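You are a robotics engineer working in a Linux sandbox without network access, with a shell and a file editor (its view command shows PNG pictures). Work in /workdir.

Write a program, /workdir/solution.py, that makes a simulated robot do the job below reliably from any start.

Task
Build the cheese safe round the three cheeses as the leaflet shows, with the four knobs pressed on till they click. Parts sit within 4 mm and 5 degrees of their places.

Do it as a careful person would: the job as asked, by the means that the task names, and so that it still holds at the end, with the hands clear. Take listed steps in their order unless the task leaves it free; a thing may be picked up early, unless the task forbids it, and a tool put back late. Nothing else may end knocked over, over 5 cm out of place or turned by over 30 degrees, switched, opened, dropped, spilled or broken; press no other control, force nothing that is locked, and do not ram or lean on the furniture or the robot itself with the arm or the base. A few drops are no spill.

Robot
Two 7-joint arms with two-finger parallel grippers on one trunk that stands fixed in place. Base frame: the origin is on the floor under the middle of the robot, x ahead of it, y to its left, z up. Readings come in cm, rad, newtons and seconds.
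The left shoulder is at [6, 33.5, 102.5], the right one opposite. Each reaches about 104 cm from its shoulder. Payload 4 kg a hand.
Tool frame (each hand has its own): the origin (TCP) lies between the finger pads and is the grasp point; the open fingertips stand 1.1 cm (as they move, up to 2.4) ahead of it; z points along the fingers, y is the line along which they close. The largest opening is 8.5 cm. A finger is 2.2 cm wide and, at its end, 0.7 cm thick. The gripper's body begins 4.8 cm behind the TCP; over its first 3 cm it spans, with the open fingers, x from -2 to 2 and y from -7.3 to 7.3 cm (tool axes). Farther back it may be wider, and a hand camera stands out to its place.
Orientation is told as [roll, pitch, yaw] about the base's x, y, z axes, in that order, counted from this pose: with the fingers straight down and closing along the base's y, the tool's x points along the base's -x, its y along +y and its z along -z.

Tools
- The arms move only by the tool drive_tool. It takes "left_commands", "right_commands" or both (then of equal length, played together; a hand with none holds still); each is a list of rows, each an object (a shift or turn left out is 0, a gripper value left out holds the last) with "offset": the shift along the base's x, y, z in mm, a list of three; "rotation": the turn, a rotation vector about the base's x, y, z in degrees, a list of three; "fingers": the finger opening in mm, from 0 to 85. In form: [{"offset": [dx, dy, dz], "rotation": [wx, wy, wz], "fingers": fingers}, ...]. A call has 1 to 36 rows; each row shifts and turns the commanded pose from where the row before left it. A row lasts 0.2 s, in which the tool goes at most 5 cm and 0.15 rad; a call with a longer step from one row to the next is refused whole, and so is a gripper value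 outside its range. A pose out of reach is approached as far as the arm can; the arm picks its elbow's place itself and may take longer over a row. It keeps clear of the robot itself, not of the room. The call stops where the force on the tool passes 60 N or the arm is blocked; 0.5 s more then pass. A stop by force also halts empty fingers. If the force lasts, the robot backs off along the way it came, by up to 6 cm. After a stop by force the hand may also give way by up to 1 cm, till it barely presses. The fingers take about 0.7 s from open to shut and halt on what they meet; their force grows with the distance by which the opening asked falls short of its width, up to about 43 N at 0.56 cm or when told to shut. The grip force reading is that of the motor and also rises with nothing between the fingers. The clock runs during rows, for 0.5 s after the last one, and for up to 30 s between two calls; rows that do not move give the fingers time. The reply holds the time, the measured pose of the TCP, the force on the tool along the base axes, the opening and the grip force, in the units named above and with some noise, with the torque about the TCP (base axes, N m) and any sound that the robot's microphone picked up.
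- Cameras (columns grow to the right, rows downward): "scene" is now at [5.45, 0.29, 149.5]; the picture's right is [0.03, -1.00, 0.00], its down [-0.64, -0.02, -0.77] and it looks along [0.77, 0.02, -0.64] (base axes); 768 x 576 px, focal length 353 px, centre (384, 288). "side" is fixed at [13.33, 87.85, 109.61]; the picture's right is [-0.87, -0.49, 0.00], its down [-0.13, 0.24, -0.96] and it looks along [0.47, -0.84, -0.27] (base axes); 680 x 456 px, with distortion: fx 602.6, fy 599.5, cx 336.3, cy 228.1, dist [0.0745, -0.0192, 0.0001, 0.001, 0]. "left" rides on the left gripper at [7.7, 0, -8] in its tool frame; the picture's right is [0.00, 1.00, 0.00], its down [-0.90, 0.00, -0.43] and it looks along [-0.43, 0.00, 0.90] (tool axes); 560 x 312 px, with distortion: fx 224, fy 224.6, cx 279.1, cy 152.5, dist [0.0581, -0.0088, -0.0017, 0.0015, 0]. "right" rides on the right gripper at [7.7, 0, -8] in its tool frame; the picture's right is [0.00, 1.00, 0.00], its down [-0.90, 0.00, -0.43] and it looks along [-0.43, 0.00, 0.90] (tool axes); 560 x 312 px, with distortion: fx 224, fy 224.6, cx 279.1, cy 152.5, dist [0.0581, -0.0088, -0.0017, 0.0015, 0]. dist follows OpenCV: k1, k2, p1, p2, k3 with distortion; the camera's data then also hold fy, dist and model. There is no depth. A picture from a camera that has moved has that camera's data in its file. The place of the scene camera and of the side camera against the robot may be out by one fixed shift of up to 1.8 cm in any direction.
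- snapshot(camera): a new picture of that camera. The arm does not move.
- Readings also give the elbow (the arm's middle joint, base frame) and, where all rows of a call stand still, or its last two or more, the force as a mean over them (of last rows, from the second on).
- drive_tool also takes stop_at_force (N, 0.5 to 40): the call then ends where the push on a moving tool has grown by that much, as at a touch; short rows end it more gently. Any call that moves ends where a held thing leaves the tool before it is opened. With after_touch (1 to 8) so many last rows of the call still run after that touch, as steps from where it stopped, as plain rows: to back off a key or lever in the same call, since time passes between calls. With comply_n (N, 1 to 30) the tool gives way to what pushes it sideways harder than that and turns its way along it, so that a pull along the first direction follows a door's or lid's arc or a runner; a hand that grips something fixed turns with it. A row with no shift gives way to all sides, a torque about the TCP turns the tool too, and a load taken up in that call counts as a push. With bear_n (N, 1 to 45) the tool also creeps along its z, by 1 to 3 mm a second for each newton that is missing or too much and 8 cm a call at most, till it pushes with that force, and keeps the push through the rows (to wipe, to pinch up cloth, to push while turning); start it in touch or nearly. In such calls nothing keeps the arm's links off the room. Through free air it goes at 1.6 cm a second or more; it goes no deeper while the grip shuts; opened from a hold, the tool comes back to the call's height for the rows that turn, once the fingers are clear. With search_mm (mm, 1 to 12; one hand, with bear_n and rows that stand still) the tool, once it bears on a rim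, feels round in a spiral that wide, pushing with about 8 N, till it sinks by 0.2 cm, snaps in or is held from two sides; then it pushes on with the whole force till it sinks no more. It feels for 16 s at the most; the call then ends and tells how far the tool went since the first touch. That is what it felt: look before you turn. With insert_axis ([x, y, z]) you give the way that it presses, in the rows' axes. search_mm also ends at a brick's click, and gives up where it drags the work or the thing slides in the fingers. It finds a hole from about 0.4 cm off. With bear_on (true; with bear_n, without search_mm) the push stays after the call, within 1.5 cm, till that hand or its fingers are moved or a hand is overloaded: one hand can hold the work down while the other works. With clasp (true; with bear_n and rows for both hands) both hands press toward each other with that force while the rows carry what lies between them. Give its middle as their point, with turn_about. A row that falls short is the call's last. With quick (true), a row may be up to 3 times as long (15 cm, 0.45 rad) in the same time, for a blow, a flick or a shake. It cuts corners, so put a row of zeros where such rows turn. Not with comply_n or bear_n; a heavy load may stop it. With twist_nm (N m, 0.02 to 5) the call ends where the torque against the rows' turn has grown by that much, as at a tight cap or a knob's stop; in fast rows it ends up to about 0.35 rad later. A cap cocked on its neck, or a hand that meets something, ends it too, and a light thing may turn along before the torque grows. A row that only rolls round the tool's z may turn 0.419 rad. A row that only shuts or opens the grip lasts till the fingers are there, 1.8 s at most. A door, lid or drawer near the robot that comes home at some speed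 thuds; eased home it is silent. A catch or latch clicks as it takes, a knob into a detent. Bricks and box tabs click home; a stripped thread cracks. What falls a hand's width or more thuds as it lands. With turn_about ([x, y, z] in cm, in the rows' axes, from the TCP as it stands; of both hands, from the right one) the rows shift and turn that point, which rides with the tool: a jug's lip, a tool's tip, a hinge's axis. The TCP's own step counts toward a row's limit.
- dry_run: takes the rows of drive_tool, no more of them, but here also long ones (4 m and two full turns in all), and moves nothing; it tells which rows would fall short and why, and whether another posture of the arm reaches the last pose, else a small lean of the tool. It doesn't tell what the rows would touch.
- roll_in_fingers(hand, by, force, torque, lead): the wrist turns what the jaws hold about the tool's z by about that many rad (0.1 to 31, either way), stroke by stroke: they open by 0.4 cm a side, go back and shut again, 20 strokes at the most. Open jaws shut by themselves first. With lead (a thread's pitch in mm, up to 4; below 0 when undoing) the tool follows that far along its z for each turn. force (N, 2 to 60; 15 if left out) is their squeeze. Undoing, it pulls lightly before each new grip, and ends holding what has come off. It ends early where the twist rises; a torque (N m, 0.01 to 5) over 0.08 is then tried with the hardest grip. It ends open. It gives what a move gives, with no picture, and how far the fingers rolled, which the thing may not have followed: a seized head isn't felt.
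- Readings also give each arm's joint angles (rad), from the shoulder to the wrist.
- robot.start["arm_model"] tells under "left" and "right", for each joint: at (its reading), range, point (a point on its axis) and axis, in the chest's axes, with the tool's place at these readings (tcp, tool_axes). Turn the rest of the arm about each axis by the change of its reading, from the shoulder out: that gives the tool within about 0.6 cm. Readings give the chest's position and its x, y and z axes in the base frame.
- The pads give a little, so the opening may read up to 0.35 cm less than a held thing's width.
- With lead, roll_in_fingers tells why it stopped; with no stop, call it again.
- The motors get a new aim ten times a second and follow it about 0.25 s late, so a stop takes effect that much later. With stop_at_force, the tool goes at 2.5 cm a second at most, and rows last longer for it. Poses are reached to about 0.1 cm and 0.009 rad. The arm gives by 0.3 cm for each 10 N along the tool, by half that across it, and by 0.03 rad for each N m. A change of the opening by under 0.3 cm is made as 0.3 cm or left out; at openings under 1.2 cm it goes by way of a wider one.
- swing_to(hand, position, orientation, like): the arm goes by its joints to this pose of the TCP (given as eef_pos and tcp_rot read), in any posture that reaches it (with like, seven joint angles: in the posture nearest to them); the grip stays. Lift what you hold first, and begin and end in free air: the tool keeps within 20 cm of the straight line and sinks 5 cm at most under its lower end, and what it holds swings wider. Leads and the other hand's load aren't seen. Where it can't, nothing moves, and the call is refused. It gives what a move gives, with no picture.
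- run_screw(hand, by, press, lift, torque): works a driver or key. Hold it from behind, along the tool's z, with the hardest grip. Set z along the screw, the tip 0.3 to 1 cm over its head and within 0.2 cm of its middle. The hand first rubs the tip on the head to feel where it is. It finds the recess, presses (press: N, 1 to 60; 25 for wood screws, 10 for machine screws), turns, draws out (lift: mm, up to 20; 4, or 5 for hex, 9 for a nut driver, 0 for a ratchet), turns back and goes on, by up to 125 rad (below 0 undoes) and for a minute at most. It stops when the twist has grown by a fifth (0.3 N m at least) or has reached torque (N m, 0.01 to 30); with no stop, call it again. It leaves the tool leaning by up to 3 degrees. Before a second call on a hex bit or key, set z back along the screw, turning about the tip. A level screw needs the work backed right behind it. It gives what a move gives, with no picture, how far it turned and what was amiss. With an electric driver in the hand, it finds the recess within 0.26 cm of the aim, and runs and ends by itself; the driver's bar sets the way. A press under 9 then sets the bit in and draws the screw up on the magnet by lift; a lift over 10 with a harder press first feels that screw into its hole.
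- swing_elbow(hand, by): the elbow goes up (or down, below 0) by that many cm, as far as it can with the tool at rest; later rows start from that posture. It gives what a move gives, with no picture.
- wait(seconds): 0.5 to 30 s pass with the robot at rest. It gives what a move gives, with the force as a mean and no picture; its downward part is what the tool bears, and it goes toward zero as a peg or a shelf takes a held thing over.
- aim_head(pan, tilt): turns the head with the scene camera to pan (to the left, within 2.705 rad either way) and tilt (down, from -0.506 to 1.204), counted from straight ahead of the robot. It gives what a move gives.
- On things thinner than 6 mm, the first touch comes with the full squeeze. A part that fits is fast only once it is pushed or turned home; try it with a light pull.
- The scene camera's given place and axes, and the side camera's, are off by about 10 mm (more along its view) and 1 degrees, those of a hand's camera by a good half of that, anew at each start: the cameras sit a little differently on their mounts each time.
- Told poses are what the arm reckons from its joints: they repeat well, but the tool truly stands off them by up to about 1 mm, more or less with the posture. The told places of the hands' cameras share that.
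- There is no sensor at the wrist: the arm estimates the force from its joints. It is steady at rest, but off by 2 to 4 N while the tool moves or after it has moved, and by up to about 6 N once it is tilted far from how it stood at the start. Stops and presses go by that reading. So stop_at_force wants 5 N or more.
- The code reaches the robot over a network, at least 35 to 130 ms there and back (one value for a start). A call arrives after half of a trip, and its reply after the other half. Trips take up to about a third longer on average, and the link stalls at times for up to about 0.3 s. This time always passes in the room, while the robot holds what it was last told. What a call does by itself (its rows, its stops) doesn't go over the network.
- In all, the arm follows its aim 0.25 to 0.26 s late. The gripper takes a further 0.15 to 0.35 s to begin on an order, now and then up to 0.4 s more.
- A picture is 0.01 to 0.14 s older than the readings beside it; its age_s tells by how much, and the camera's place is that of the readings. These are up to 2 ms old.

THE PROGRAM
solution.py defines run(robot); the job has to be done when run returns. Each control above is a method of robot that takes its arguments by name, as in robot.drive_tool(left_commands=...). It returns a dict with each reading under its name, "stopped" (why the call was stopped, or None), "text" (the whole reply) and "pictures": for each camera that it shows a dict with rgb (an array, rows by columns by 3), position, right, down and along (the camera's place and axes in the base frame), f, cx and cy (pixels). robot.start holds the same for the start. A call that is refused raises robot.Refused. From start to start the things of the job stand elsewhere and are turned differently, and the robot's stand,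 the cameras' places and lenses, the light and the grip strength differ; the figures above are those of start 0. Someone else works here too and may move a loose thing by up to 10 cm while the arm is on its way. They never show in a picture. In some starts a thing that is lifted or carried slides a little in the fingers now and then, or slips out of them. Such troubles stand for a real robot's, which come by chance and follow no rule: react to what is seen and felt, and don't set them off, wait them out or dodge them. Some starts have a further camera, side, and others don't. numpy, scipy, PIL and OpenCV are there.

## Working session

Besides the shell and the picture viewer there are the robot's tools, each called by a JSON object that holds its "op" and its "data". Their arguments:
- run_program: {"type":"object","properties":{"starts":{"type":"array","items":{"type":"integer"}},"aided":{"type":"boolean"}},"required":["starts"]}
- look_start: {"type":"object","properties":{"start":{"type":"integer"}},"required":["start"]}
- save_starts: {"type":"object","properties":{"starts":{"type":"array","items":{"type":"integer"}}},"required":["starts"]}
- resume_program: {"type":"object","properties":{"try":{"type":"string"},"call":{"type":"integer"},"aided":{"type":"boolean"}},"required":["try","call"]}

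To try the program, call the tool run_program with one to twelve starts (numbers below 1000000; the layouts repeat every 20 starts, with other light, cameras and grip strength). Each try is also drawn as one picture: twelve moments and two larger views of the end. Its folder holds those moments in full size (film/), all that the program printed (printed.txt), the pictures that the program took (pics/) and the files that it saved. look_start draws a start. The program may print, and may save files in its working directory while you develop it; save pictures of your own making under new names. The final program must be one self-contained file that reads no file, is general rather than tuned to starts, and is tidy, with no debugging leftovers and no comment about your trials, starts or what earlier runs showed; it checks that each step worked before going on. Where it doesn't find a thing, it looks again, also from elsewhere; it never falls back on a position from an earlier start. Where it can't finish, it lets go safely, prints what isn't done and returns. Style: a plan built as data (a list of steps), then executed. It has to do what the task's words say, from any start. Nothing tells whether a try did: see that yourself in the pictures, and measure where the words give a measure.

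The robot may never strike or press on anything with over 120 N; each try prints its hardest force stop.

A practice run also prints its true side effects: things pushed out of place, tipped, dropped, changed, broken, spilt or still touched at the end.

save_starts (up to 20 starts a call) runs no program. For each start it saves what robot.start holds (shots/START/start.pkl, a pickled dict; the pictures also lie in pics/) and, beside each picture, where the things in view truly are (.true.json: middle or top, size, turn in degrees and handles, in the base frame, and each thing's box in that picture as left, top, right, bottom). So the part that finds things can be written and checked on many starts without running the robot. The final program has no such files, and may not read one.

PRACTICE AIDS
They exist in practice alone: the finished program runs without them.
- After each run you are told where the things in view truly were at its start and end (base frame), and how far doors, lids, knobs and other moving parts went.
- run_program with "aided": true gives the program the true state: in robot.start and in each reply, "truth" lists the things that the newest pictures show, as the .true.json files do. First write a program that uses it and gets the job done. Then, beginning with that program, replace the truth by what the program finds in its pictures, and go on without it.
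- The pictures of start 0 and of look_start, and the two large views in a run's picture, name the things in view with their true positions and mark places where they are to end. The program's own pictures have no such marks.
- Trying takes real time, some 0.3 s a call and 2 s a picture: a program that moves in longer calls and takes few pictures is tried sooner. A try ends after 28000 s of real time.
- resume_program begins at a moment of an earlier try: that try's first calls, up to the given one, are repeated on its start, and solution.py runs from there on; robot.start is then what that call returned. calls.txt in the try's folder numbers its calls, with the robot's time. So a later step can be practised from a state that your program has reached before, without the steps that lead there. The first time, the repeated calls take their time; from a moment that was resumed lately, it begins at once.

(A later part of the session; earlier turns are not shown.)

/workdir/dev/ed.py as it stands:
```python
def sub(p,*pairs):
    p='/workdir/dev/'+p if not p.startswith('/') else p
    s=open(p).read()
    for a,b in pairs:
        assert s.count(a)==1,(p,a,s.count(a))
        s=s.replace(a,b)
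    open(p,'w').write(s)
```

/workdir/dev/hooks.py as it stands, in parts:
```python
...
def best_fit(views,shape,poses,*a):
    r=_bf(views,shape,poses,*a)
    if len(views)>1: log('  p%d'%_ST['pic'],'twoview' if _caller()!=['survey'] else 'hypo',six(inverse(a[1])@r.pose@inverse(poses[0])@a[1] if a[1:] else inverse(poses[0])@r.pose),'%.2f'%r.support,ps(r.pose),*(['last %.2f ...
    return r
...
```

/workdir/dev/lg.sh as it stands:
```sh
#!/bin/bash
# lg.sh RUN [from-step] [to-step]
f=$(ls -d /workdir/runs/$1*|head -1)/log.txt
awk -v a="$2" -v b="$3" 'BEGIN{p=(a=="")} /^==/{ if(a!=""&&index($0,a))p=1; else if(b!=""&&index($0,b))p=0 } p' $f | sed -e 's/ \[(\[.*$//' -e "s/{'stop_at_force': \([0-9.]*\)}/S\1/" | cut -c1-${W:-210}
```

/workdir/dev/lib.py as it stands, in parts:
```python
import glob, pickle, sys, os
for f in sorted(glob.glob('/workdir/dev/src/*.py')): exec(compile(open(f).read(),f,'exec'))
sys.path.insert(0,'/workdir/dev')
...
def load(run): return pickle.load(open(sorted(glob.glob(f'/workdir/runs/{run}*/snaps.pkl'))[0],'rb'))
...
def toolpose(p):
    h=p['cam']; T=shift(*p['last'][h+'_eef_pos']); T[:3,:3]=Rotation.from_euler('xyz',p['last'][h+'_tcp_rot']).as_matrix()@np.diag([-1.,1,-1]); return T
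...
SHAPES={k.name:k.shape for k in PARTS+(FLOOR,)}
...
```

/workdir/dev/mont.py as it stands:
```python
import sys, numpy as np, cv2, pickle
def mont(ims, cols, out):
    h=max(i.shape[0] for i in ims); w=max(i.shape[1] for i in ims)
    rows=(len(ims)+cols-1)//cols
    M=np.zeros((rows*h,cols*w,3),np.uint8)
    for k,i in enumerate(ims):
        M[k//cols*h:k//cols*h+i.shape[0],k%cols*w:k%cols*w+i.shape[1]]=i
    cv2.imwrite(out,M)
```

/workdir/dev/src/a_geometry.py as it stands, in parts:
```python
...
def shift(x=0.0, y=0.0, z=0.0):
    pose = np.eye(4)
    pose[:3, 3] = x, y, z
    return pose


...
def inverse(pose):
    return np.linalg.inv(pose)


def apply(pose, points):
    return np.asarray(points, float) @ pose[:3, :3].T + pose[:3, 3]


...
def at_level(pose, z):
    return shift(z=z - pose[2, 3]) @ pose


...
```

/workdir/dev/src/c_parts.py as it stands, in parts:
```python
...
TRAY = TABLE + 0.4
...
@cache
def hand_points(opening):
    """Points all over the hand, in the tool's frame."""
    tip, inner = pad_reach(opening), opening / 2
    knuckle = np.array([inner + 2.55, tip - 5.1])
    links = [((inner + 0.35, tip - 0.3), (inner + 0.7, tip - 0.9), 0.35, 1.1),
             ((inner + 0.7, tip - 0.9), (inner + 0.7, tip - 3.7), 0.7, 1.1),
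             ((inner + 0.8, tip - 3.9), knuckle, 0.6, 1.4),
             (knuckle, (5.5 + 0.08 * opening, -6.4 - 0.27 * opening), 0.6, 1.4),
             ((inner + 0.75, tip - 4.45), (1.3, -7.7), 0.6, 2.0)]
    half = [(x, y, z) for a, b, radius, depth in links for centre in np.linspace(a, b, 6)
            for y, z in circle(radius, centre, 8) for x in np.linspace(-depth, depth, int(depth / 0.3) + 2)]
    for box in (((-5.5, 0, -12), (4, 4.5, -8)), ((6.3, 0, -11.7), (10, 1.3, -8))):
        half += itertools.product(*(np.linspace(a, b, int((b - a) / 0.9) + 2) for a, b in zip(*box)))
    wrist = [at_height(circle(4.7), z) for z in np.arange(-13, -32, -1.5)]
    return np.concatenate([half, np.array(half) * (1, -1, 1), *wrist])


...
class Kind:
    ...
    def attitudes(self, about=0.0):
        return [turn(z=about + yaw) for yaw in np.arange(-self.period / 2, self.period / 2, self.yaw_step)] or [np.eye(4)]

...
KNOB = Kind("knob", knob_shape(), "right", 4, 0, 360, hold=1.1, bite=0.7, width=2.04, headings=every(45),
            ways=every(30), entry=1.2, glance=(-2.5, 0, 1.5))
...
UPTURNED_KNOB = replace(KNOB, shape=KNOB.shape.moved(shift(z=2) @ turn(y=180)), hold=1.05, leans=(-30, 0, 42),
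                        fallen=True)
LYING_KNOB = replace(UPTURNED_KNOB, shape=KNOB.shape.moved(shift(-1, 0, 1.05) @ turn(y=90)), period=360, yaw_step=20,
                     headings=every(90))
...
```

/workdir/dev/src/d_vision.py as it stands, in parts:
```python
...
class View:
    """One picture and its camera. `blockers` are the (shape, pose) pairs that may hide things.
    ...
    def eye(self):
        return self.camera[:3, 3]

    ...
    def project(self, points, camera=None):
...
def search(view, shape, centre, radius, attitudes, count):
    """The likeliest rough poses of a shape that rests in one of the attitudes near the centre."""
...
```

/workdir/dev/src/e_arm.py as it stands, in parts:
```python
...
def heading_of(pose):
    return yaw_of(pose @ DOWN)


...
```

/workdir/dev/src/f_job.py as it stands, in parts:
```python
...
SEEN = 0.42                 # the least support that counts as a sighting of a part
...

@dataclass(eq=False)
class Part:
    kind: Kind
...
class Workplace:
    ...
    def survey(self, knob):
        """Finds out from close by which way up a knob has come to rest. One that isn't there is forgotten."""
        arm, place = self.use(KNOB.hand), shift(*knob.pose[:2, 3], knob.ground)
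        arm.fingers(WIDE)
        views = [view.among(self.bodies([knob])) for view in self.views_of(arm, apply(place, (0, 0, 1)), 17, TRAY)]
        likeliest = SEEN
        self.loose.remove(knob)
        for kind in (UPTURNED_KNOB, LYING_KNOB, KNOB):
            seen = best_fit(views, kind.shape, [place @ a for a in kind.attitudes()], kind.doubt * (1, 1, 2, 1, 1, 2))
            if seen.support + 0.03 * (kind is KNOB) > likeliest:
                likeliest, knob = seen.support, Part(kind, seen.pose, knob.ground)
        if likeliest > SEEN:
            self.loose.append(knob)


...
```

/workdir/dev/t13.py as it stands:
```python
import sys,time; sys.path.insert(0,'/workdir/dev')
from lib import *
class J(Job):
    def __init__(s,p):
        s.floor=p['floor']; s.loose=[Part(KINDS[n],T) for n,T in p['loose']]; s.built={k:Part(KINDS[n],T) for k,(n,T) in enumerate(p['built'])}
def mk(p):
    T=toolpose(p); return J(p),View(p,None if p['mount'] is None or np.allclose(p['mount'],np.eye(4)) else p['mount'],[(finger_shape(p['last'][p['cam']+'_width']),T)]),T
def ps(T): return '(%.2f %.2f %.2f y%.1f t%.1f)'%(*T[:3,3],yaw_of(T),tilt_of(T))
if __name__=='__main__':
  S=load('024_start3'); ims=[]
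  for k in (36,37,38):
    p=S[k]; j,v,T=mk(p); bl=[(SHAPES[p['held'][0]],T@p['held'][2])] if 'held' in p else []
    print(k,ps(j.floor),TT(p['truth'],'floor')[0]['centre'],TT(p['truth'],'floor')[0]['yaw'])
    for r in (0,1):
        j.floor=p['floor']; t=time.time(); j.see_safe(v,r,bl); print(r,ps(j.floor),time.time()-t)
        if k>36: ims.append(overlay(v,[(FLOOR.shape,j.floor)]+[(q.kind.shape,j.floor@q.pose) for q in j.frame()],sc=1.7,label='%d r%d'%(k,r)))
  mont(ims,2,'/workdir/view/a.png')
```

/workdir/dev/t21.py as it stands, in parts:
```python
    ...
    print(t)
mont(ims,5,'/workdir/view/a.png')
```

```bash
cd /workdir; cat > dev/t24.py <<'E'
"""crops round a place: t24.py RUN x y idx..."""
import sys; sys.path.insert(0,'/workdir/dev')
from lib import *
ims=[]
for spec in sys.argv[2:]:
    run,x,y,idx=spec.split(':'); S=load(run); c3=np.array([float(x),float(y),75.4])
    for k in map(int,idx.split(',')):
        p=S[k]; v=View(p,p['mount'])
        c=v.project(c3); d=np.linalg.norm(v.eye-c3); r=int(2.4/d*224)
        im=cv2.getRectSubPix(v.image[:,:,::-1].astype(np.uint8),(2*r,2*r),tuple(map(float,c)))
        im=cv2.resize(im,(300,300),interpolation=cv2.INTER_CUBIC)[::-1,::-1].copy()
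        cv2.putText(im,'%d h%.0f d%.0f'%(k,heading_of(toolpose(p)),d),(5,18),0,.55,(0,255,255),1); ims.append(im)
mont(ims,int(sys.argv[1]),'/workdir/view/a.png')
E
python3 dev/t24.py 6 033:36.6:-42.6:3,4,5 033:37.5:-37.7:9,10,11 033:38.9:-32.2:15,16,17 033:39.2:-27.4:20,21,22; W=200 bash dev/lg.sh 031 | grep -v "^    #" | head -40;  W=200 bash dev/lg.sh 032 | grep -v "^    #" | head -60
```

```text
== press on the back left knob  (call 598, 412 s real)
    squeeze #613 0.000 -> w 2.04 F 25.8 [37.66, -42.71, 77.39]
  tipping slack 12.8 -13.3
  TROUBLE Trouble('the right arm fell 12.4 cm short (out of reach)')
== press on the back left knob  (call 621, 430 s real)
  choose (39.25 -27.34 74.34 y-0.0 t0.0) pick h45 lean 0 pitch 0 -> h55 cost 0.0
  p1 near knob [0.15 -0.17 -0.03 | 0.0 0.0 0.0] 0.75 (39.40 -27.51 74.31 y-0.0 t0.0)
  p2 twoview [0.01 0.01 0.04 | 0.0 0.0 0.0] 0.83 (39.41 -27.50 74.36 y-0.0 t0.0) last 0.82
    squeeze #639 0.000 -> w 2.08 F 25.9 [39.35, -27.49, 77.05]
  p3 held [0.00 -0.08 0.05 | -0.0 0.0 -0.0] 0.80 0.80
  p3 safe True (54.17 -5.74 74.00 y10.5 t0.0) 0.68 0.67 0.67 0.67 0.67
  p4 safe True (54.12 -5.75 74.00 y10.5 t0.0) 0.79 0.79 0.79 0.79 0.79
  p4 inspect [0.13 0.01 -0.09 | 0.0 0.0 0.0] 0.60
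  p5 safe True (54.20 -5.72 74.00 y10.6 t0.0) 0.85 0.85 0.85 0.85 0.85
  p5 inspect [-0.03 -0.02 -0.10 | 0.0 0.0 -0.0] 0.57
== press on the back right knob  (call 672, 469 s real)
Traceback (most recent call last):
  File "solution.py", line 1788, in run
    try: _run(robot)
         ~~~~^^^^^^^
  File "solution.py", line 1678, in run
    trouble = carry_out(job, step)
  File "solution.py", line 1668, in carry_out
    step.action(job, *step.arguments)
    ~~~~~~~~~~~^^^^^^^^^^^^^^^^^^^^^^
  File "solution.py", line 1782, in act
    try: return getattr(Job,st.action.__name__)(job,*a)
                ~~~~~~~~~~~~~~~~~~~~~~~~~~~~~~~^^^^^^^^
  File "solution.py", line 1814, in fasten
    if t: _tipover(job,name,*t); job.link.picture('right'); log('  TIPPED',_tr('knob'))
          ~~~~~~~~^^^^^^^^^^^^^
  File "solution.py", line 1801, in _tipover
    part.pose=job.see_part(arm.view().among(job.bodies([part])),part)[0].pose
              ~~~~~~~~~~~~~~~~~~~~~~~~~~~~~~~~~~~~~~~~~~~~~~~~~~~~~~~^^^
IndexError: list index out of range

elbows 34.92 56.19 calls 678 real 472
== press on the back left knob  (call 598, 0 s real)
  p0 near knob [0.11 -0.16 -0.09 | 0.0 0.0 0.0] 0.84 (36.83 -42.90 74.27 y-0.0 t0.0)
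  p1 twoview [0.12 0.03 0.18 | 0.0 0.0 0.0] 0.74 (36.95 -42.87 74.45 y-0.0 t0.0) last 0.86
    squeeze #613 0.000 -> w 2.08 F 25.5 [37.77, -42.91, 77.4]
  PUTDOWN (36.98 -43.70 75.43 y-75.0 t72.0)
  TIPPED
  p3 hints [[37.0, -42.0], [40.0, -27.0], [39.0, -37.0], [39.0, -32.0], [46.0, -5.0]]
  p4 recognise knob ['38,-38:0.74', '37,-43:0.74', '39,-33:0.73', '39,-28:0.43']
  p5 recognise knob ['37,-43:0.74', '38,-38:0.71', '39,-33:0.75', '40,-27:0.76']
  p6 recognise knob ['38,-39:0.59', '38,-33:0.44']
  p7 recognise knob ['36,-43:0.69', '39,-27:0.70']
  stock ['knob(38.64 -32.57 75.48 y-0.0', 'knob(36.64 -42.81 75.49 y-0.0', 'knob(37.81 -37.67 75.47 y-0.0', 'knob(39.44 -27.49 75.45 y-0.0']
  p10 hypo [-0.04 -0.03 -0.27 | 0.0 0.0 0.0] 0.73 (38.59 -32.60 74.13 y-0.0 t0.0)
  p10 hypo [0.32 0.33 -0.01 | 0.0 0.0 130.6] 0.54 (38.32 -32.90 74.39 y-49.4 t0.0)
  p10 hypo [-0.05 -0.04 -0.07 | 0.0 0.0 0.0] 0.75 (38.59 -32.61 74.33 y-0.0 t0.0)
  p10 SURVEY [('upright', '(38.59 -32.61 74.33 y-0.0 t0.0)')]
  p13 hypo [-0.03 0.13 -0.04 | 0.0 0.0 0.0] 0.56 (36.61 -42.68 74.36 y-0.0 t0.0)
  p13 hypo [0.06 -0.12 -0.11 | 0.0 0.0 -79.2] 0.75 (36.58 -42.70 74.29 y100.8 t0.0)
  p13 hypo [-0.07 0.14 -0.08 | 0.0 0.0 0.0] 0.52 (36.57 -42.68 74.32 y-0.0 t0.0)
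  p13 SURVEY [('lying', '(36.58 -42.70 74.29 y100.8 t0.0)')]
  p16 hypo [-0.03 -0.06 -0.33 | 0.0 0.0 0.0] 0.78 (37.78 -37.73 74.07 y-0.0 t0.0)
  p16 hypo [0.07 0.39 -0.24 | 0.0 0.0 166.9] 0.54 (37.74 -38.06 74.16 y-13.1 t0.0)
  p16 hypo [-0.03 -0.06 -0.11 | 0.0 0.0 0.0] 0.78 (37.77 -37.73 74.29 y-0.0 t0.0)
  p16 SURVEY [('upright', '(37.77 -37.73 74.29 y-0.0 t0.0)')]
  p19 hypo [0.00 0.00 -0.28 | 0.0 0.0 0.0] 0.76 (39.44 -27.49 74.12 y-0.0 t0.0)
  p19 hypo [0.17 -0.04 -1.12 | -0.0 -0.0 -132.4] 0.50 (39.26 -27.45 73.28 y47.6 t0.0)
  p19 hypo [-0.01 0.00 -0.06 | 0.0 0.0 0.0] 0.75 (39.42 -27.49 74.34 y-0.0 t0.0)
  p19 SURVEY [('upright', '(39.42 -27.49 74.34 y-0.0 t0.0)')]
  choose (39.42 -27.49 74.34 y-0.0 t0.0) pick h45 lean 0 pitch 0 -> h55 cost 0.0
  p20 near knob [-0.04 0.02 -0.05 | 0.0 0.0 0.0] 0.74 (39.38 -27.47 74.28 y-0.0 t0.0)
  p21 twoview [0.05 0.00 0.10 | 0.0 0.0 0.0] 0.76 (39.43 -27.47 74.39 y-0.0 t0.0) last 0.82
    squeeze #745 0.000 -> w 2.08 F 25.8 [39.41, -27.42, 77.07]
  p22 held [-0.03 -0.06 0.04 | -0.0 0.0 -0.0] 0.83 0.83
  p22 safe True (54.14 -5.76 74.00 y10.6 t0.0) 0.65 0.65 0.65 0.65 0.65
  p23 safe True (54.13 -5.76 74.00 y10.5 t0.0) 0.82 0.81 0.81 0.81 0.81
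  p23 inspect [0.01 -0.03 -0.12 | 0.0 0.0 0.0] 0.57
  p24 safe True (54.18 -5.72 74.00 y10.6 t0.0) 0.88 0.88 0.88 0.87 0.87
  p24 inspect [-0.01 -0.11 -0.14 | 0.0 0.0 0.0] 0.55
== press on the back right knob  (call 781, 129 s real)
  p25 near knob [-0.14 -0.01 -0.04 | 0.0 0.0 0.0] 0.83 (37.64 -37.74 74.25 y-0.0 t0.0)
  p26 twoview [0.12 0.00 0.18 | 0.0 0.0 0.0] 0.76 (37.76 -37.74 74.43 y-0.0 t0.0) last 0.89
    squeeze #796 0.000 -> w 2.08 F 25.8 [38.59, -37.69, 77.33]
  PUTDOWN (38.27 -36.87 75.43 y60.0 t72.0)
  TIPPED
  p28 hints [[37.0, -42.0], [39.0, -37.0], [74.0, 4.0], [39.0, -32.0], [76.0, 5.0]]
  p29 recognise knob ['37,-43:0.80', '38,-38:0.73', '39,-33:0.72']
  p30 recognise knob ['37,-43:0.69', '39,-33:0.68', '38,-38:0.65']
  stock ['knob(36.63 -42.82 75.49 y-0.0', 'knob(38.63 -32.53 75.48 y-0.0', 'knob(37.77 -37.75 75.53 y-0.0']
  p33 hypo [-0.04 0.14 -0.00 | 0.0 0.0 0.0] 0.54 (36.60 -42.68 74.40 y-0.0 t0.0)
  p33 hypo [0.05 -0.14 -0.17 | 0.0 0.0 -78.2] 0.82 (36.58 -42.68 74.23 y101.8 t0.0)
  p33 hypo [-0.01 0.13 0.14 | 0.0 0.0 0.0] 0.50 (36.63 -42.70 74.54 y-0.0 t0.0)
  p33 SURVEY [('lying', '(36.58 -42.68 74.23 y101.8 t0.0)')]
  p36 hypo [-0.04 -0.08 -0.27 | 0.0 0.0 0.0] 0.73 (38.59 -32.61 74.13 y-0.0 t0.0)
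  p36 hypo [0.23 0.02 -1.06 | -0.0 -0.0 -134.5] 0.51 (38.40 -32.55 73.34 y45.5 t0.0)
  p36 hypo [-0.05 -0.08 -0.06 | 0.0 0.0 0.0] 0.73 (38.58 -32.62 74.34 y-0.0 t0.0)
  p36 SURVEY [('upright', '(38.58 -32.62 74.34 y-0.0 t0.0)')]
  p39 hypo [-0.07 -0.16 -0.42 | 0.0 0.0 0.0] 0.55 (37.70 -37.92 73.98 y-0.0 t0.0)
  p39 hypo [0.06 0.09 -0.22 | 0.0 0.0 58.5] 0.71 (37.71 -37.85 74.18 y-121.5 t0.0)
  p39 hypo [0.02 -0.04 0.18 | 0.0 0.0 0.0] 0.44 (37.80 -37.79 74.58 y-0.0 t0.0)
  p39 SURVEY [('lying', '(37.71 -37.85 74.18 y-121.5 t0.0)')]
```

View /workdir/view/a.png

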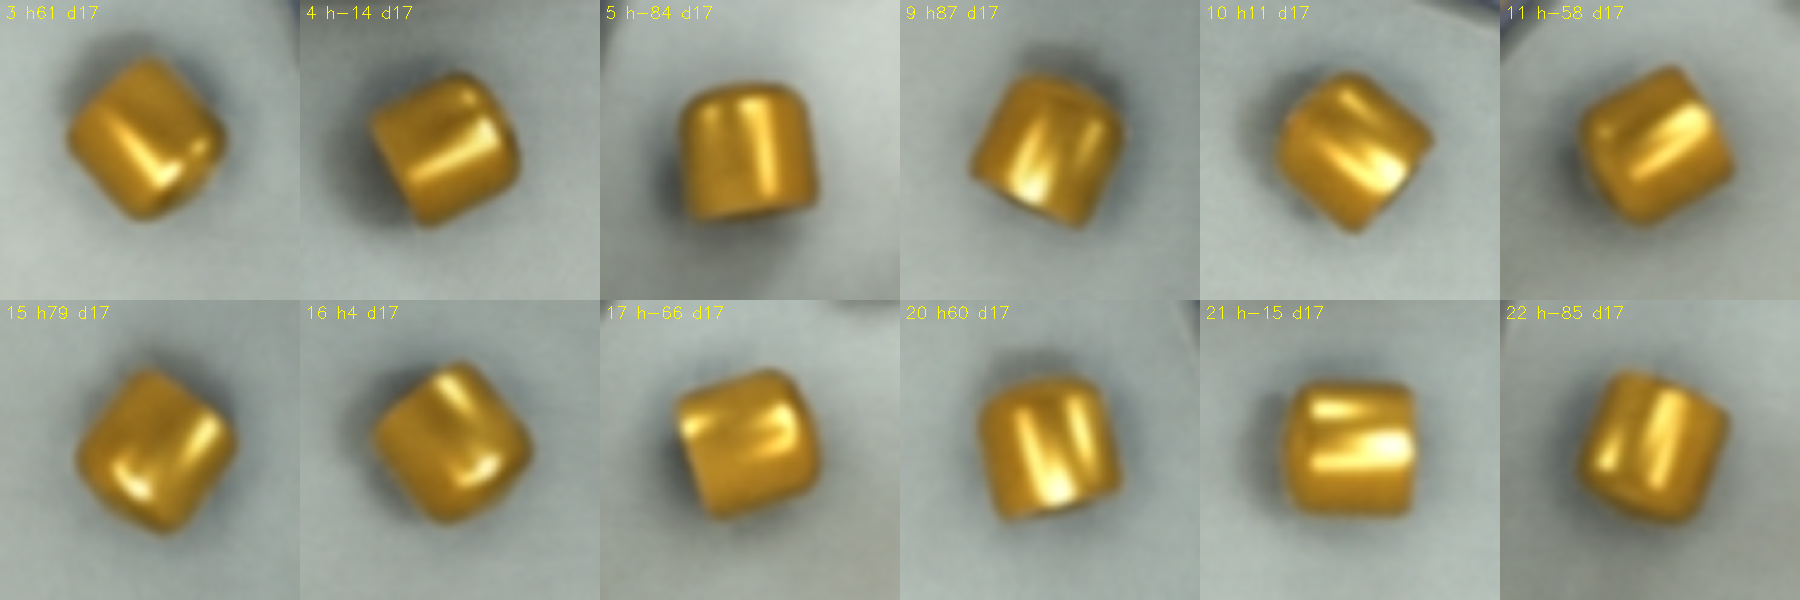

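```bash
cd /workdir; W=260 bash dev/lg.sh 033 | grep -A14 "p23 near" | head -30; cat > /tmp/t.py <<'E'
import sys; sys.path.insert(0,'/workdir/dev')
from lib import *
S=load('033'); p=S[24]; T=toolpose(p); print(T, p['floor'])
for z in (78.7,):
    T2=at_level(T,z)
    for n,P in p['built']:
        if n in('roof','door','post'):
            sh=SHAPES[n]; W=p['floor']@P
            pts=np.concatenate([l[0] for l in sh.lines]+[c[0] for c in sh.clouds]); q=apply(inverse(T2)@W,pts)
            hp=hand_points(3.84); d=np.linalg.norm(q[:,None]-hp[None],axis=2); i,j=np.unravel_index(d.argmin(),d.shape)
            print(n,d.min().round(2),q[i],hp[j])
E
python3 /tmp/t.py
```

```text
  p23 near knob [0.04 -0.02 0.09 | 0.0 0.0 -1.7] 0.86 (39.23 -27.39 74.28 y73.2 t0.0)
    #801 t1043 r S12 [39.77, -26.29, 78.58] F [-0.8, 0.0, -1.9] w 3.84 0.0 stopped in row 6 (right hand): the force on the tool changed by as much as was asked; the commanded pose now lies on the row's line, as far along as t {'stopped in row 6 (right hand)': 
  TROUBLE Trouble('the fingers met something on their way to the knob')
== press on the back left knob  (call 806, 149 s real)
  p24 near knob [-0.00 0.02 0.02 | 0.0 0.0 0.5] 0.87 (39.20 -27.39 74.29 y73.7 t0.0)
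    #812 t1056 r S12 [39.64, -26.3, 78.56] F [0.0, -0.1, -1.7] w 3.88 0.0 stopped in row 6 (right hand): the force on the tool changed by as much as was asked; the commanded pose now lies on the row's line, as far along as t {'stopped in row 6 (right hand)': "
  TROUBLE Trouble('the fingers met something on their way to the knob')
== press on the back left knob  (call 817, 157 s real)
  p25 near knob [-0.01 -0.00 -0.01 | 0.0 0.0 -0.6] 0.85 (39.20 -27.40 74.28 y73.0 t0.0)
    #824 t1069 r S12 [39.74, -26.38, 78.54] F [-2.8, -0.1, -1.4] w 3.84 0.0 stopped in row 6 (right hand): the force on the tool changed by as much as was asked; the commanded pose now lies on the row's line, as far along as t {'stopped in row 6 (right hand)':
  TROUBLE Trouble('the fingers met something on their way to the knob')
== press on the back left knob  (call 829, 166 s real)
  p26 near knob [-0.00 -0.01 -0.00 | 0.0 0.0 0.3] 0.86 (39.22 -27.41 74.28 y73.3 t0.0)
    #835 t1082 r S12 [39.71, -26.34, 78.68] F [-0.6, 0.8, -0.3] w 3.88 0.1 stopped in row 5 (right hand): the force on the tool changed by as much as was asked; the commanded pose now lies on the row's line, as far along as t {'stopped in row 5 (right hand)': 
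  TROUBLE Trouble('the fingers met something on their way to the knob')
[[  0.246   0.958  -0.143  39.47 ]
 [  0.828  -0.285  -0.482 -26.63 ]
 [ -0.503   0.     -0.864  83.45 ]
 [  0.      0.      0.      1.   ]] [[ 0.984 -0.18   0.    54.232]
 [ 0.18   0.984  0.    -5.781]
 [ 0.     0.     1.    74.   ]
 [ 0.     0.     0.     1.   ]]
post 20.28 [ 25.627  10.875 -20.371] [ 10.    1.3 -11.7]
post 16.39 [ 13.162  17.402 -16.273] [  4.    4.5 -12. ]
post 11.37 [ 19.985  -1.961 -17.088] [ 10.   -1.3 -11.7]
post 2.35 [ 10.586   3.57  -11.619] [ 10.    1.3 -11.7]
roof 2.76 [  6.374   3.854 -14.238] [  4.07   2.35 -14.5 ]
door 3.35 [ 10.041   4.572 -12.409] [ 10.    1.3 -11.7]
```

```bash
cd /workdir; ls runs/033_start14 runs/033_start14/film | head -40; python3 -c "
from PIL import Image
import glob
f=sorted(glob.glob('runs/033_start14/film/*'))
print([Image.open(x).size for x in f][:3])
"
```

```text
runs/033_start14:
calls.txt
film
film.png
log.txt
pics
printed.txt
snaps.pkl
solution.py
states.pkl

runs/033_start14/film:
00_780s.png
01_823s.png
02_823s.png
03_867s.png
04_914s.png
05_914s.png
06_962s.png
07_962s.png
08_1014s.png
09_1067s.png
10_1067s.png
11_1117s.png
[(640, 400), (640, 400), (640, 400)]
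```

View /workdir/start0/pics/000_side.png

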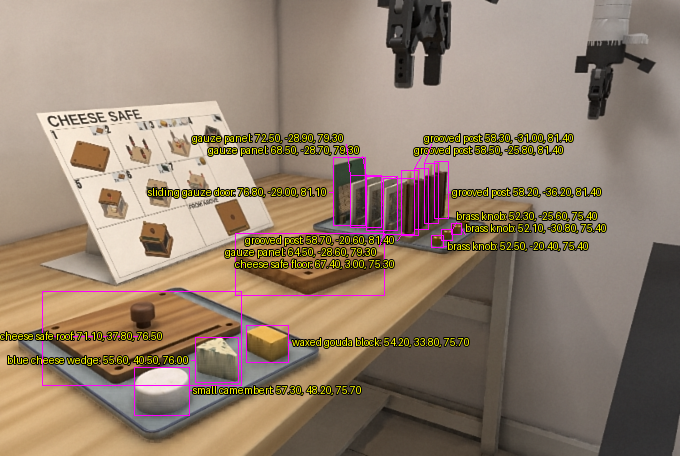

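```bash
cd /workdir; python3 -c "
import cv2,glob,numpy as np
f=sorted(glob.glob('runs/033_start14/film/*'))
ims=[cv2.resize(cv2.imread(f[k]),None,fx=1.45,fy=1.45,interpolation=cv2.INTER_CUBIC) for k in (4,5,9,10)]
cv2.imwrite('view/a.png',np.vstack([np.hstack(ims[:2]),np.hstack(ims[2:])]))
"
```

```text
(no output)
```

View /workdir/view/a.png

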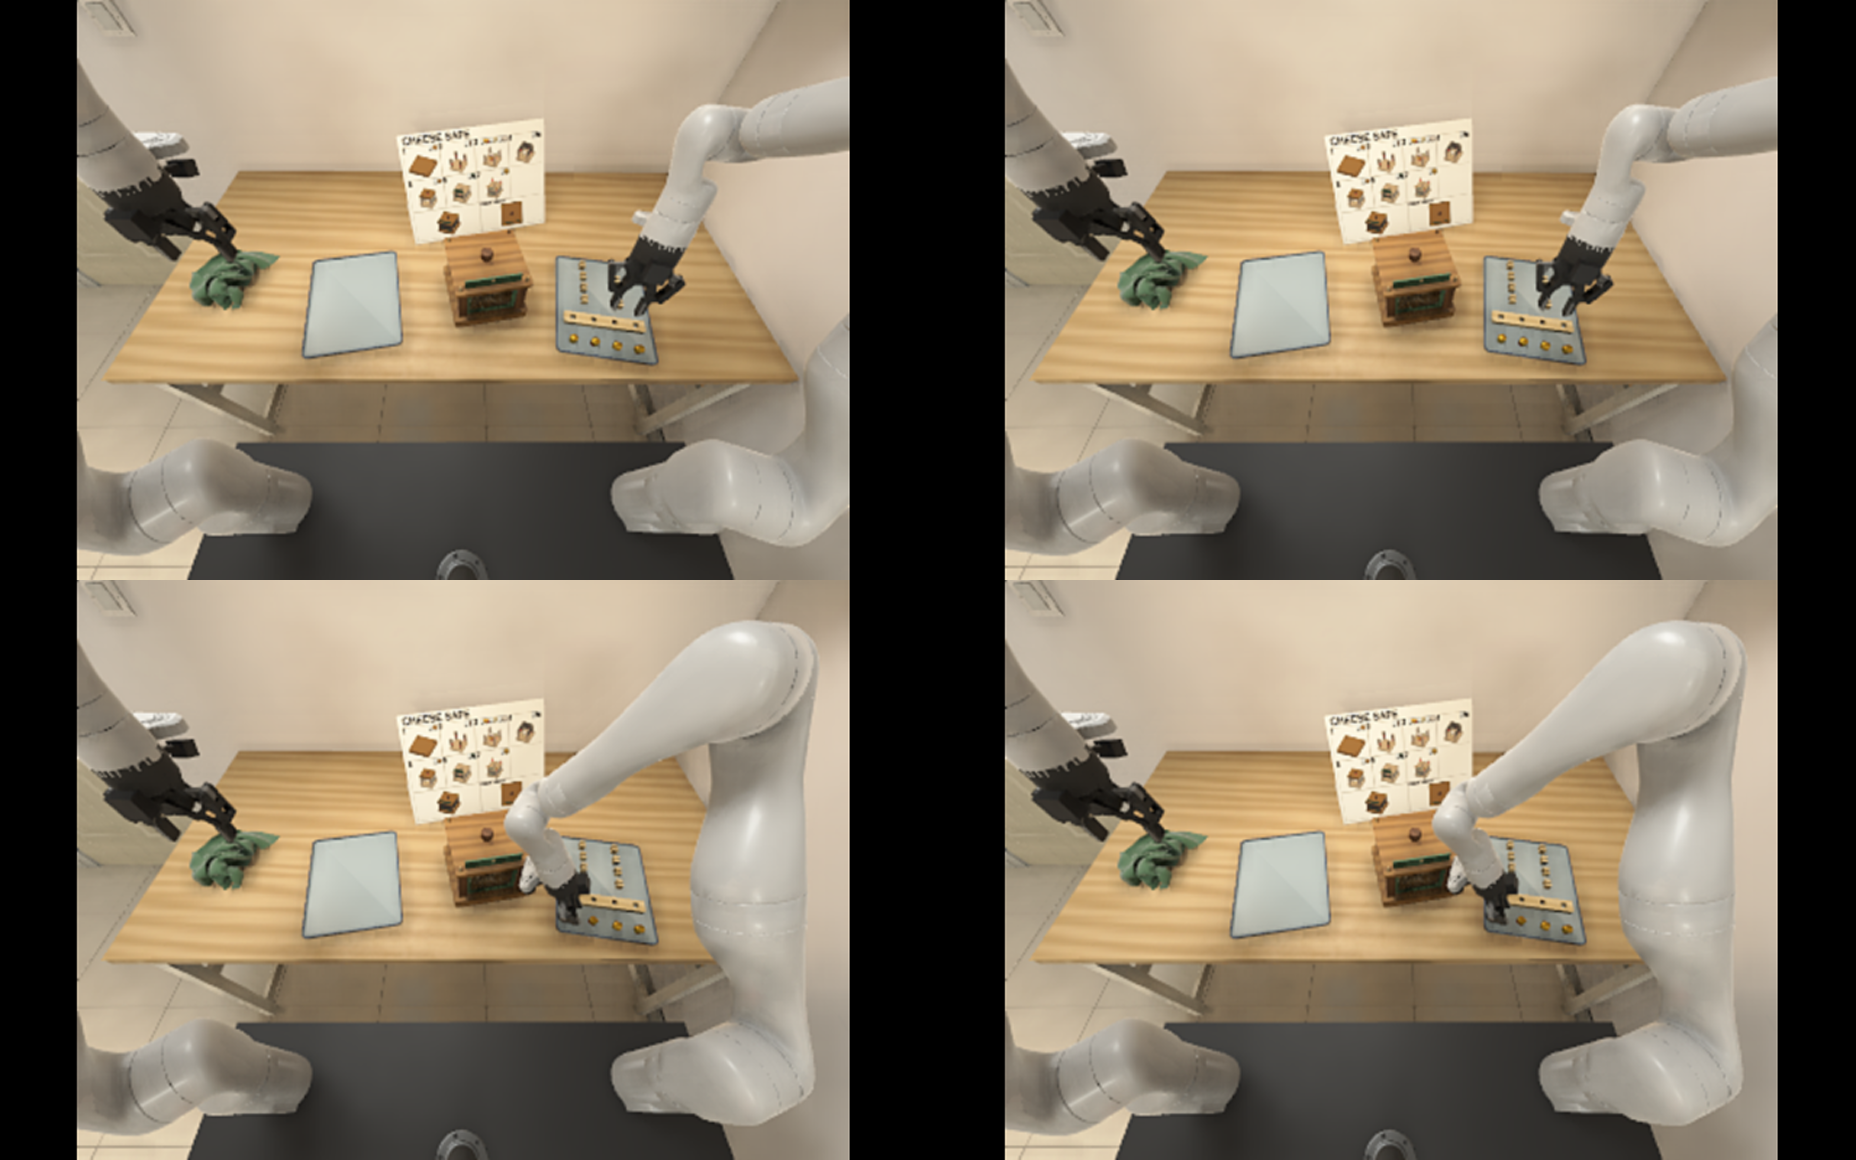

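```bash
cd /workdir/dev
python3 - <<'E'
import sys; sys.path.insert(0,'/workdir/dev')
from ed import sub
sub('src/b_shapes.py' if 'def hand_points' in open('src/b_shapes.py').read() else 'src/c_parts.py',
("""    for box in (((-5.5, 0, -12), (4, 4.5, -8)), ((6.3, 0, -11.7), (10, 1.3, -8))):
""","""    for box in (((-5.5, 0, -12), (4, 4.5, -8)), ((6.3, 0, -11.7), (10, 1.3, -8)), ((3, 0, -17), (8, 4.8, -13))):
"""))
E
cat ed.py; grep -n "def knob_shape" -A4 src/*.py
cat > t25.py <<'E'
"""survey bench"""
import sys,time; sys.path.insert(0,'/workdir/dev')
from lib import *
from t13 import mk,ps
cases=[('033',(3,4,5),(36.8,-42.7),'L'),('033',(9,10,11),(37.7,-37.6),'L'),('033',(15,16,17),(39.05,-32.5),'L'),('033',(20,21,22),(39.3,-27.3),'L'),
('032',(8,9,10),(38.6,-32.6),'U'),('032',(11,12,13),(36.6,-42.8),'L'),('032',(14,15,16),(37.8,-37.7),'U'),('032',(17,18,19),(39.4,-27.5),'U'),('032',(37,38,39),(37.8,-37.75),'L')]
exec(open('/workdir/dev/cases25.py').read()) if os.path.exists('/workdir/dev/cases25.py') else 0
for run,idx,xy,lab in cases:
    S=load(run); V=[mk(S[k])[1] for k in idx]
    for off in ((0,0),(0.6,0.3),(-0.3,-0.7)):
        t=time.time(); r=attitude_of(V,shift(xy[0]+off[0],xy[1]+off[1],TRAY))
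        print(run,idx[0],lab,off,*['%s %.2f'%(ps(s.pose),s.support) for s in r.values()],'%.1fs'%(time.time()-t))
E
```

```text
def sub(p,*pairs):
    p='/workdir/dev/'+p if not p.startswith('/') else p
    s=open(p).read()
    for a,b in pairs:
        assert s.count(a)==1,(p,a,s.count(a))
        s=s.replace(a,b)
    open(p,'w').write(s)
src/c_parts.py:53:def knob_shape():
src/c_parts.py-54-    shape = Shape(0.22).turned([(0.92, 0), (1.03, 0.2)] + dome(1.05, 2.0, 0.55))
src/c_parts.py-55-    return shape.patch("brass", at_height(circle(0.5, count=5), 1.0))
src/c_parts.py-56-
src/c_parts.py-57-
```

```bash
cd /workdir/dev; python3 - <<'E'
import sys; sys.path.insert(0,'/workdir/dev')
from ed import sub
sub('src/f_job.py',
("""        likeliest = SEEN
        self.loose.remove(knob)
        for kind in (UPTURNED_KNOB, LYING_KNOB, KNOB):
            seen = best_fit(views, kind.shape, [place @ a for a in kind.attitudes()], kind.doubt * (1, 1, 2, 1, 1, 2))
            if seen.support + 0.03 * (kind is KNOB) > likeliest:
                likeliest, knob = seen.support, Part(kind, seen.pose, knob.ground)
        if likeliest > SEEN:
            self.loose.append(knob)
""","""        self.loose.remove(knob)
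        kind, seen = max(attitude_of(views, place).items(), key=lambda entry: entry[1].support)
        if seen.support > SEEN:
            self.loose.append(Part(kind, seen.pose, knob.ground))
"""),
("""@dataclass(eq=False)
class Part:""","""def attitude_of(views, place):
    \"\"\"How well the views bear out each way up of a knob that is about there.\"\"\"
    starts = [place] + [pose for view in views for pose in search(view, KNOB.shape, place[:3, 3], 2, [np.eye(4)], 1)]
    middle = at_level(best_fit(views, KNOB.shape, starts, KNOB.doubt).pose, place[2, 3])
    return {kind: best_fit(views, kind.shape, [middle @ a for a in kind.attitudes()], kind.doubt * (1, 1, 2, 1, 1, 2))
            for kind in (KNOB, LYING_KNOB, UPTURNED_KNOB)}


@dataclass(eq=False)
class Part:"""))
E
OMP_NUM_THREADS=1 python3 t25.py
```

```text
033 3 L (0, 0) (36.57 -42.66 74.50 y-0.0 t0.0) 0.49 (36.55 -42.64 74.28 y105.0 t0.0) 0.75 (36.61 -42.64 74.37 y-0.0 t0.0) 0.53 0.5s
033 3 L (0.6, 0.3) (36.57 -42.66 74.49 y-0.0 t0.0) 0.49 (36.55 -42.64 74.28 y105.0 t0.0) 0.75 (36.61 -42.64 74.37 y-0.0 t0.0) 0.53 0.5s
033 3 L (-0.3, -0.7) (36.57 -42.66 74.49 y-0.0 t0.0) 0.49 (36.55 -42.64 74.28 y105.2 t0.0) 0.74 (36.61 -42.64 74.37 y-0.0 t0.0) 0.53 0.5s
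033 9 L (0, 0) (37.56 -37.67 74.56 y-0.0 t0.0) 0.58 (37.48 -37.69 74.25 y-119.1 t0.0) 0.69 (37.57 -37.66 74.39 y-0.0 t0.0) 0.49 0.5s
033 9 L (0.6, 0.3) (37.56 -37.67 74.55 y-0.0 t0.0) 0.57 (37.48 -37.69 74.25 y-119.2 t0.0) 0.69 (37.55 -37.67 74.34 y-0.0 t0.0) 0.49 0.5s
033 9 L (-0.3, -0.7) (37.56 -37.67 74.54 y-0.0 t0.0) 0.58 (37.48 -37.69 74.25 y-119.1 t0.0) 0.69 (37.53 -37.67 74.36 y-0.0 t0.0) 0.50 0.5s
033 15 L (0, 0) (38.88 -32.08 74.52 y-0.0 t0.0) 0.62 (38.85 -32.08 74.21 y43.2 t0.0) 0.81 (38.93 -32.11 74.48 y-0.0 t0.0) 0.62 0.5s
033 15 L (0.6, 0.3) (38.88 -32.08 74.52 y-0.0 t0.0) 0.61 (38.85 -32.08 74.21 y43.2 t0.0) 0.81 (38.93 -32.11 74.49 y-0.0 t0.0) 0.62 0.5s
033 15 L (-0.3, -0.7) (38.88 -32.08 74.53 y-0.0 t0.0) 0.62 (38.85 -32.08 74.21 y43.2 t0.0) 0.81 (38.93 -32.11 74.48 y-0.0 t0.0) 0.62 0.5s
033 20 L (0, 0) (39.27 -27.42 74.58 y-0.0 t0.0) 0.52 (39.19 -27.43 74.18 y-106.1 t0.0) 0.73 (39.48 -27.46 74.01 y-0.0 t0.0) 0.52 0.5s
033 20 L (0.6, 0.3) (39.26 -27.43 74.54 y-0.0 t0.0) 0.52 (39.19 -27.43 74.18 y-106.4 t0.0) 0.73 (39.48 -27.46 74.01 y-0.0 t0.0) 0.52 0.5s
033 20 L (-0.3, -0.7) (39.26 -27.43 74.54 y-0.0 t0.0) 0.51 (39.19 -27.43 74.18 y-105.8 t0.0) 0.73 (39.48 -27.46 74.01 y-0.0 t0.0) 0.52 0.6s
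032 8 U (0, 0) (38.59 -32.61 74.33 y-0.0 t0.0) 0.75 (38.53 -32.79 74.20 y78.1 t0.0) 0.55 (38.59 -32.60 74.13 y-0.0 t0.0) 0.74 0.6s
032 8 U (0.6, 0.3) (38.59 -32.61 74.33 y-0.0 t0.0) 0.75 (38.53 -32.80 74.15 y79.7 t0.0) 0.55 (38.59 -32.60 74.13 y-0.0 t0.0) 0.74 0.6s
032 8 U (-0.3, -0.7) (38.59 -32.61 74.33 y-0.0 t0.0) 0.75 (38.32 -32.90 74.39 y-49.1 t0.0) 0.53 (38.59 -32.60 74.13 y-0.0 t0.0) 0.74 0.6s
032 11 L (0, 0) (36.57 -42.68 74.32 y-0.0 t0.0) 0.52 (36.58 -42.70 74.29 y101.5 t0.0) 0.75 (36.61 -42.68 74.36 y-0.0 t0.0) 0.56 0.5s
032 11 L (0.6, 0.3) (36.57 -42.68 74.32 y-0.0 t0.0) 0.52 (36.58 -42.70 74.29 y100.8 t0.0) 0.75 (36.61 -42.68 74.36 y-0.0 t0.0) 0.56 0.5s
032 11 L (-0.3, -0.7) (36.57 -42.68 74.32 y-0.0 t0.0) 0.52 (36.58 -42.70 74.29 y101.4 t0.0) 0.75 (36.61 -42.68 74.36 y-0.0 t0.0) 0.56 0.5s
032 14 U (0, 0) (37.77 -37.73 74.29 y-0.0 t0.0) 0.78 (37.75 -38.04 74.22 y-12.0 t0.0) 0.55 (37.78 -37.73 74.07 y-0.0 t0.0) 0.78 0.5s
032 14 U (0.6, 0.3) (37.77 -37.73 74.29 y-0.0 t0.0) 0.78 (37.75 -38.04 74.24 y-11.6 t0.0) 0.54 (37.78 -37.73 74.07 y-0.0 t0.0) 0.78 0.5s
032 14 U (-0.3, -0.7) (37.77 -37.73 74.29 y-0.0 t0.0) 0.78 (37.75 -38.04 74.21 y-12.0 t0.0) 0.55 (37.78 -37.73 74.07 y-0.0 t0.0) 0.78 0.5s
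032 17 U (0, 0) (39.42 -27.49 74.33 y-0.0 t0.0) 0.75 (39.26 -27.44 73.34 y47.7 t0.0) 0.50 (39.44 -27.49 74.12 y-0.0 t0.0) 0.76 0.5s
032 17 U (0.6, 0.3) (39.43 -27.49 74.33 y-0.0 t0.0) 0.75 (39.26 -27.44 73.35 y47.7 t0.0) 0.50 (39.44 -27.49 74.12 y-0.0 t0.0) 0.76 0.5s
032 17 U (-0.3, -0.7) (39.42 -27.49 74.33 y-0.0 t0.0) 0.75 (39.27 -27.45 73.28 y47.6 t0.0) 0.50 (39.44 -27.49 74.12 y-0.0 t0.0) 0.76 0.5s
032 37 L (0, 0) (37.68 -37.90 74.11 y-0.0 t0.0) 0.47 (37.71 -37.85 74.18 y-121.5 t0.0) 0.71 (37.69 -37.92 73.94 y-0.0 t0.0) 0.56 0.6s
032 37 L (0.6, 0.3) (37.68 -37.91 74.12 y-0.0 t0.0) 0.47 (37.71 -37.85 74.18 y-121.5 t0.0) 0.71 (37.70 -37.91 73.94 y-0.0 t0.0) 0.55 0.5s
032 37 L (-0.3, -0.7) (37.61 -38.49 74.10 y-0.0 t0.0) 0.48 (37.66 -38.47 74.30 y142.7 t0.0) 0.45 (37.63 -38.51 73.84 y-0.0 t0.0) 0.44 0.6s
```

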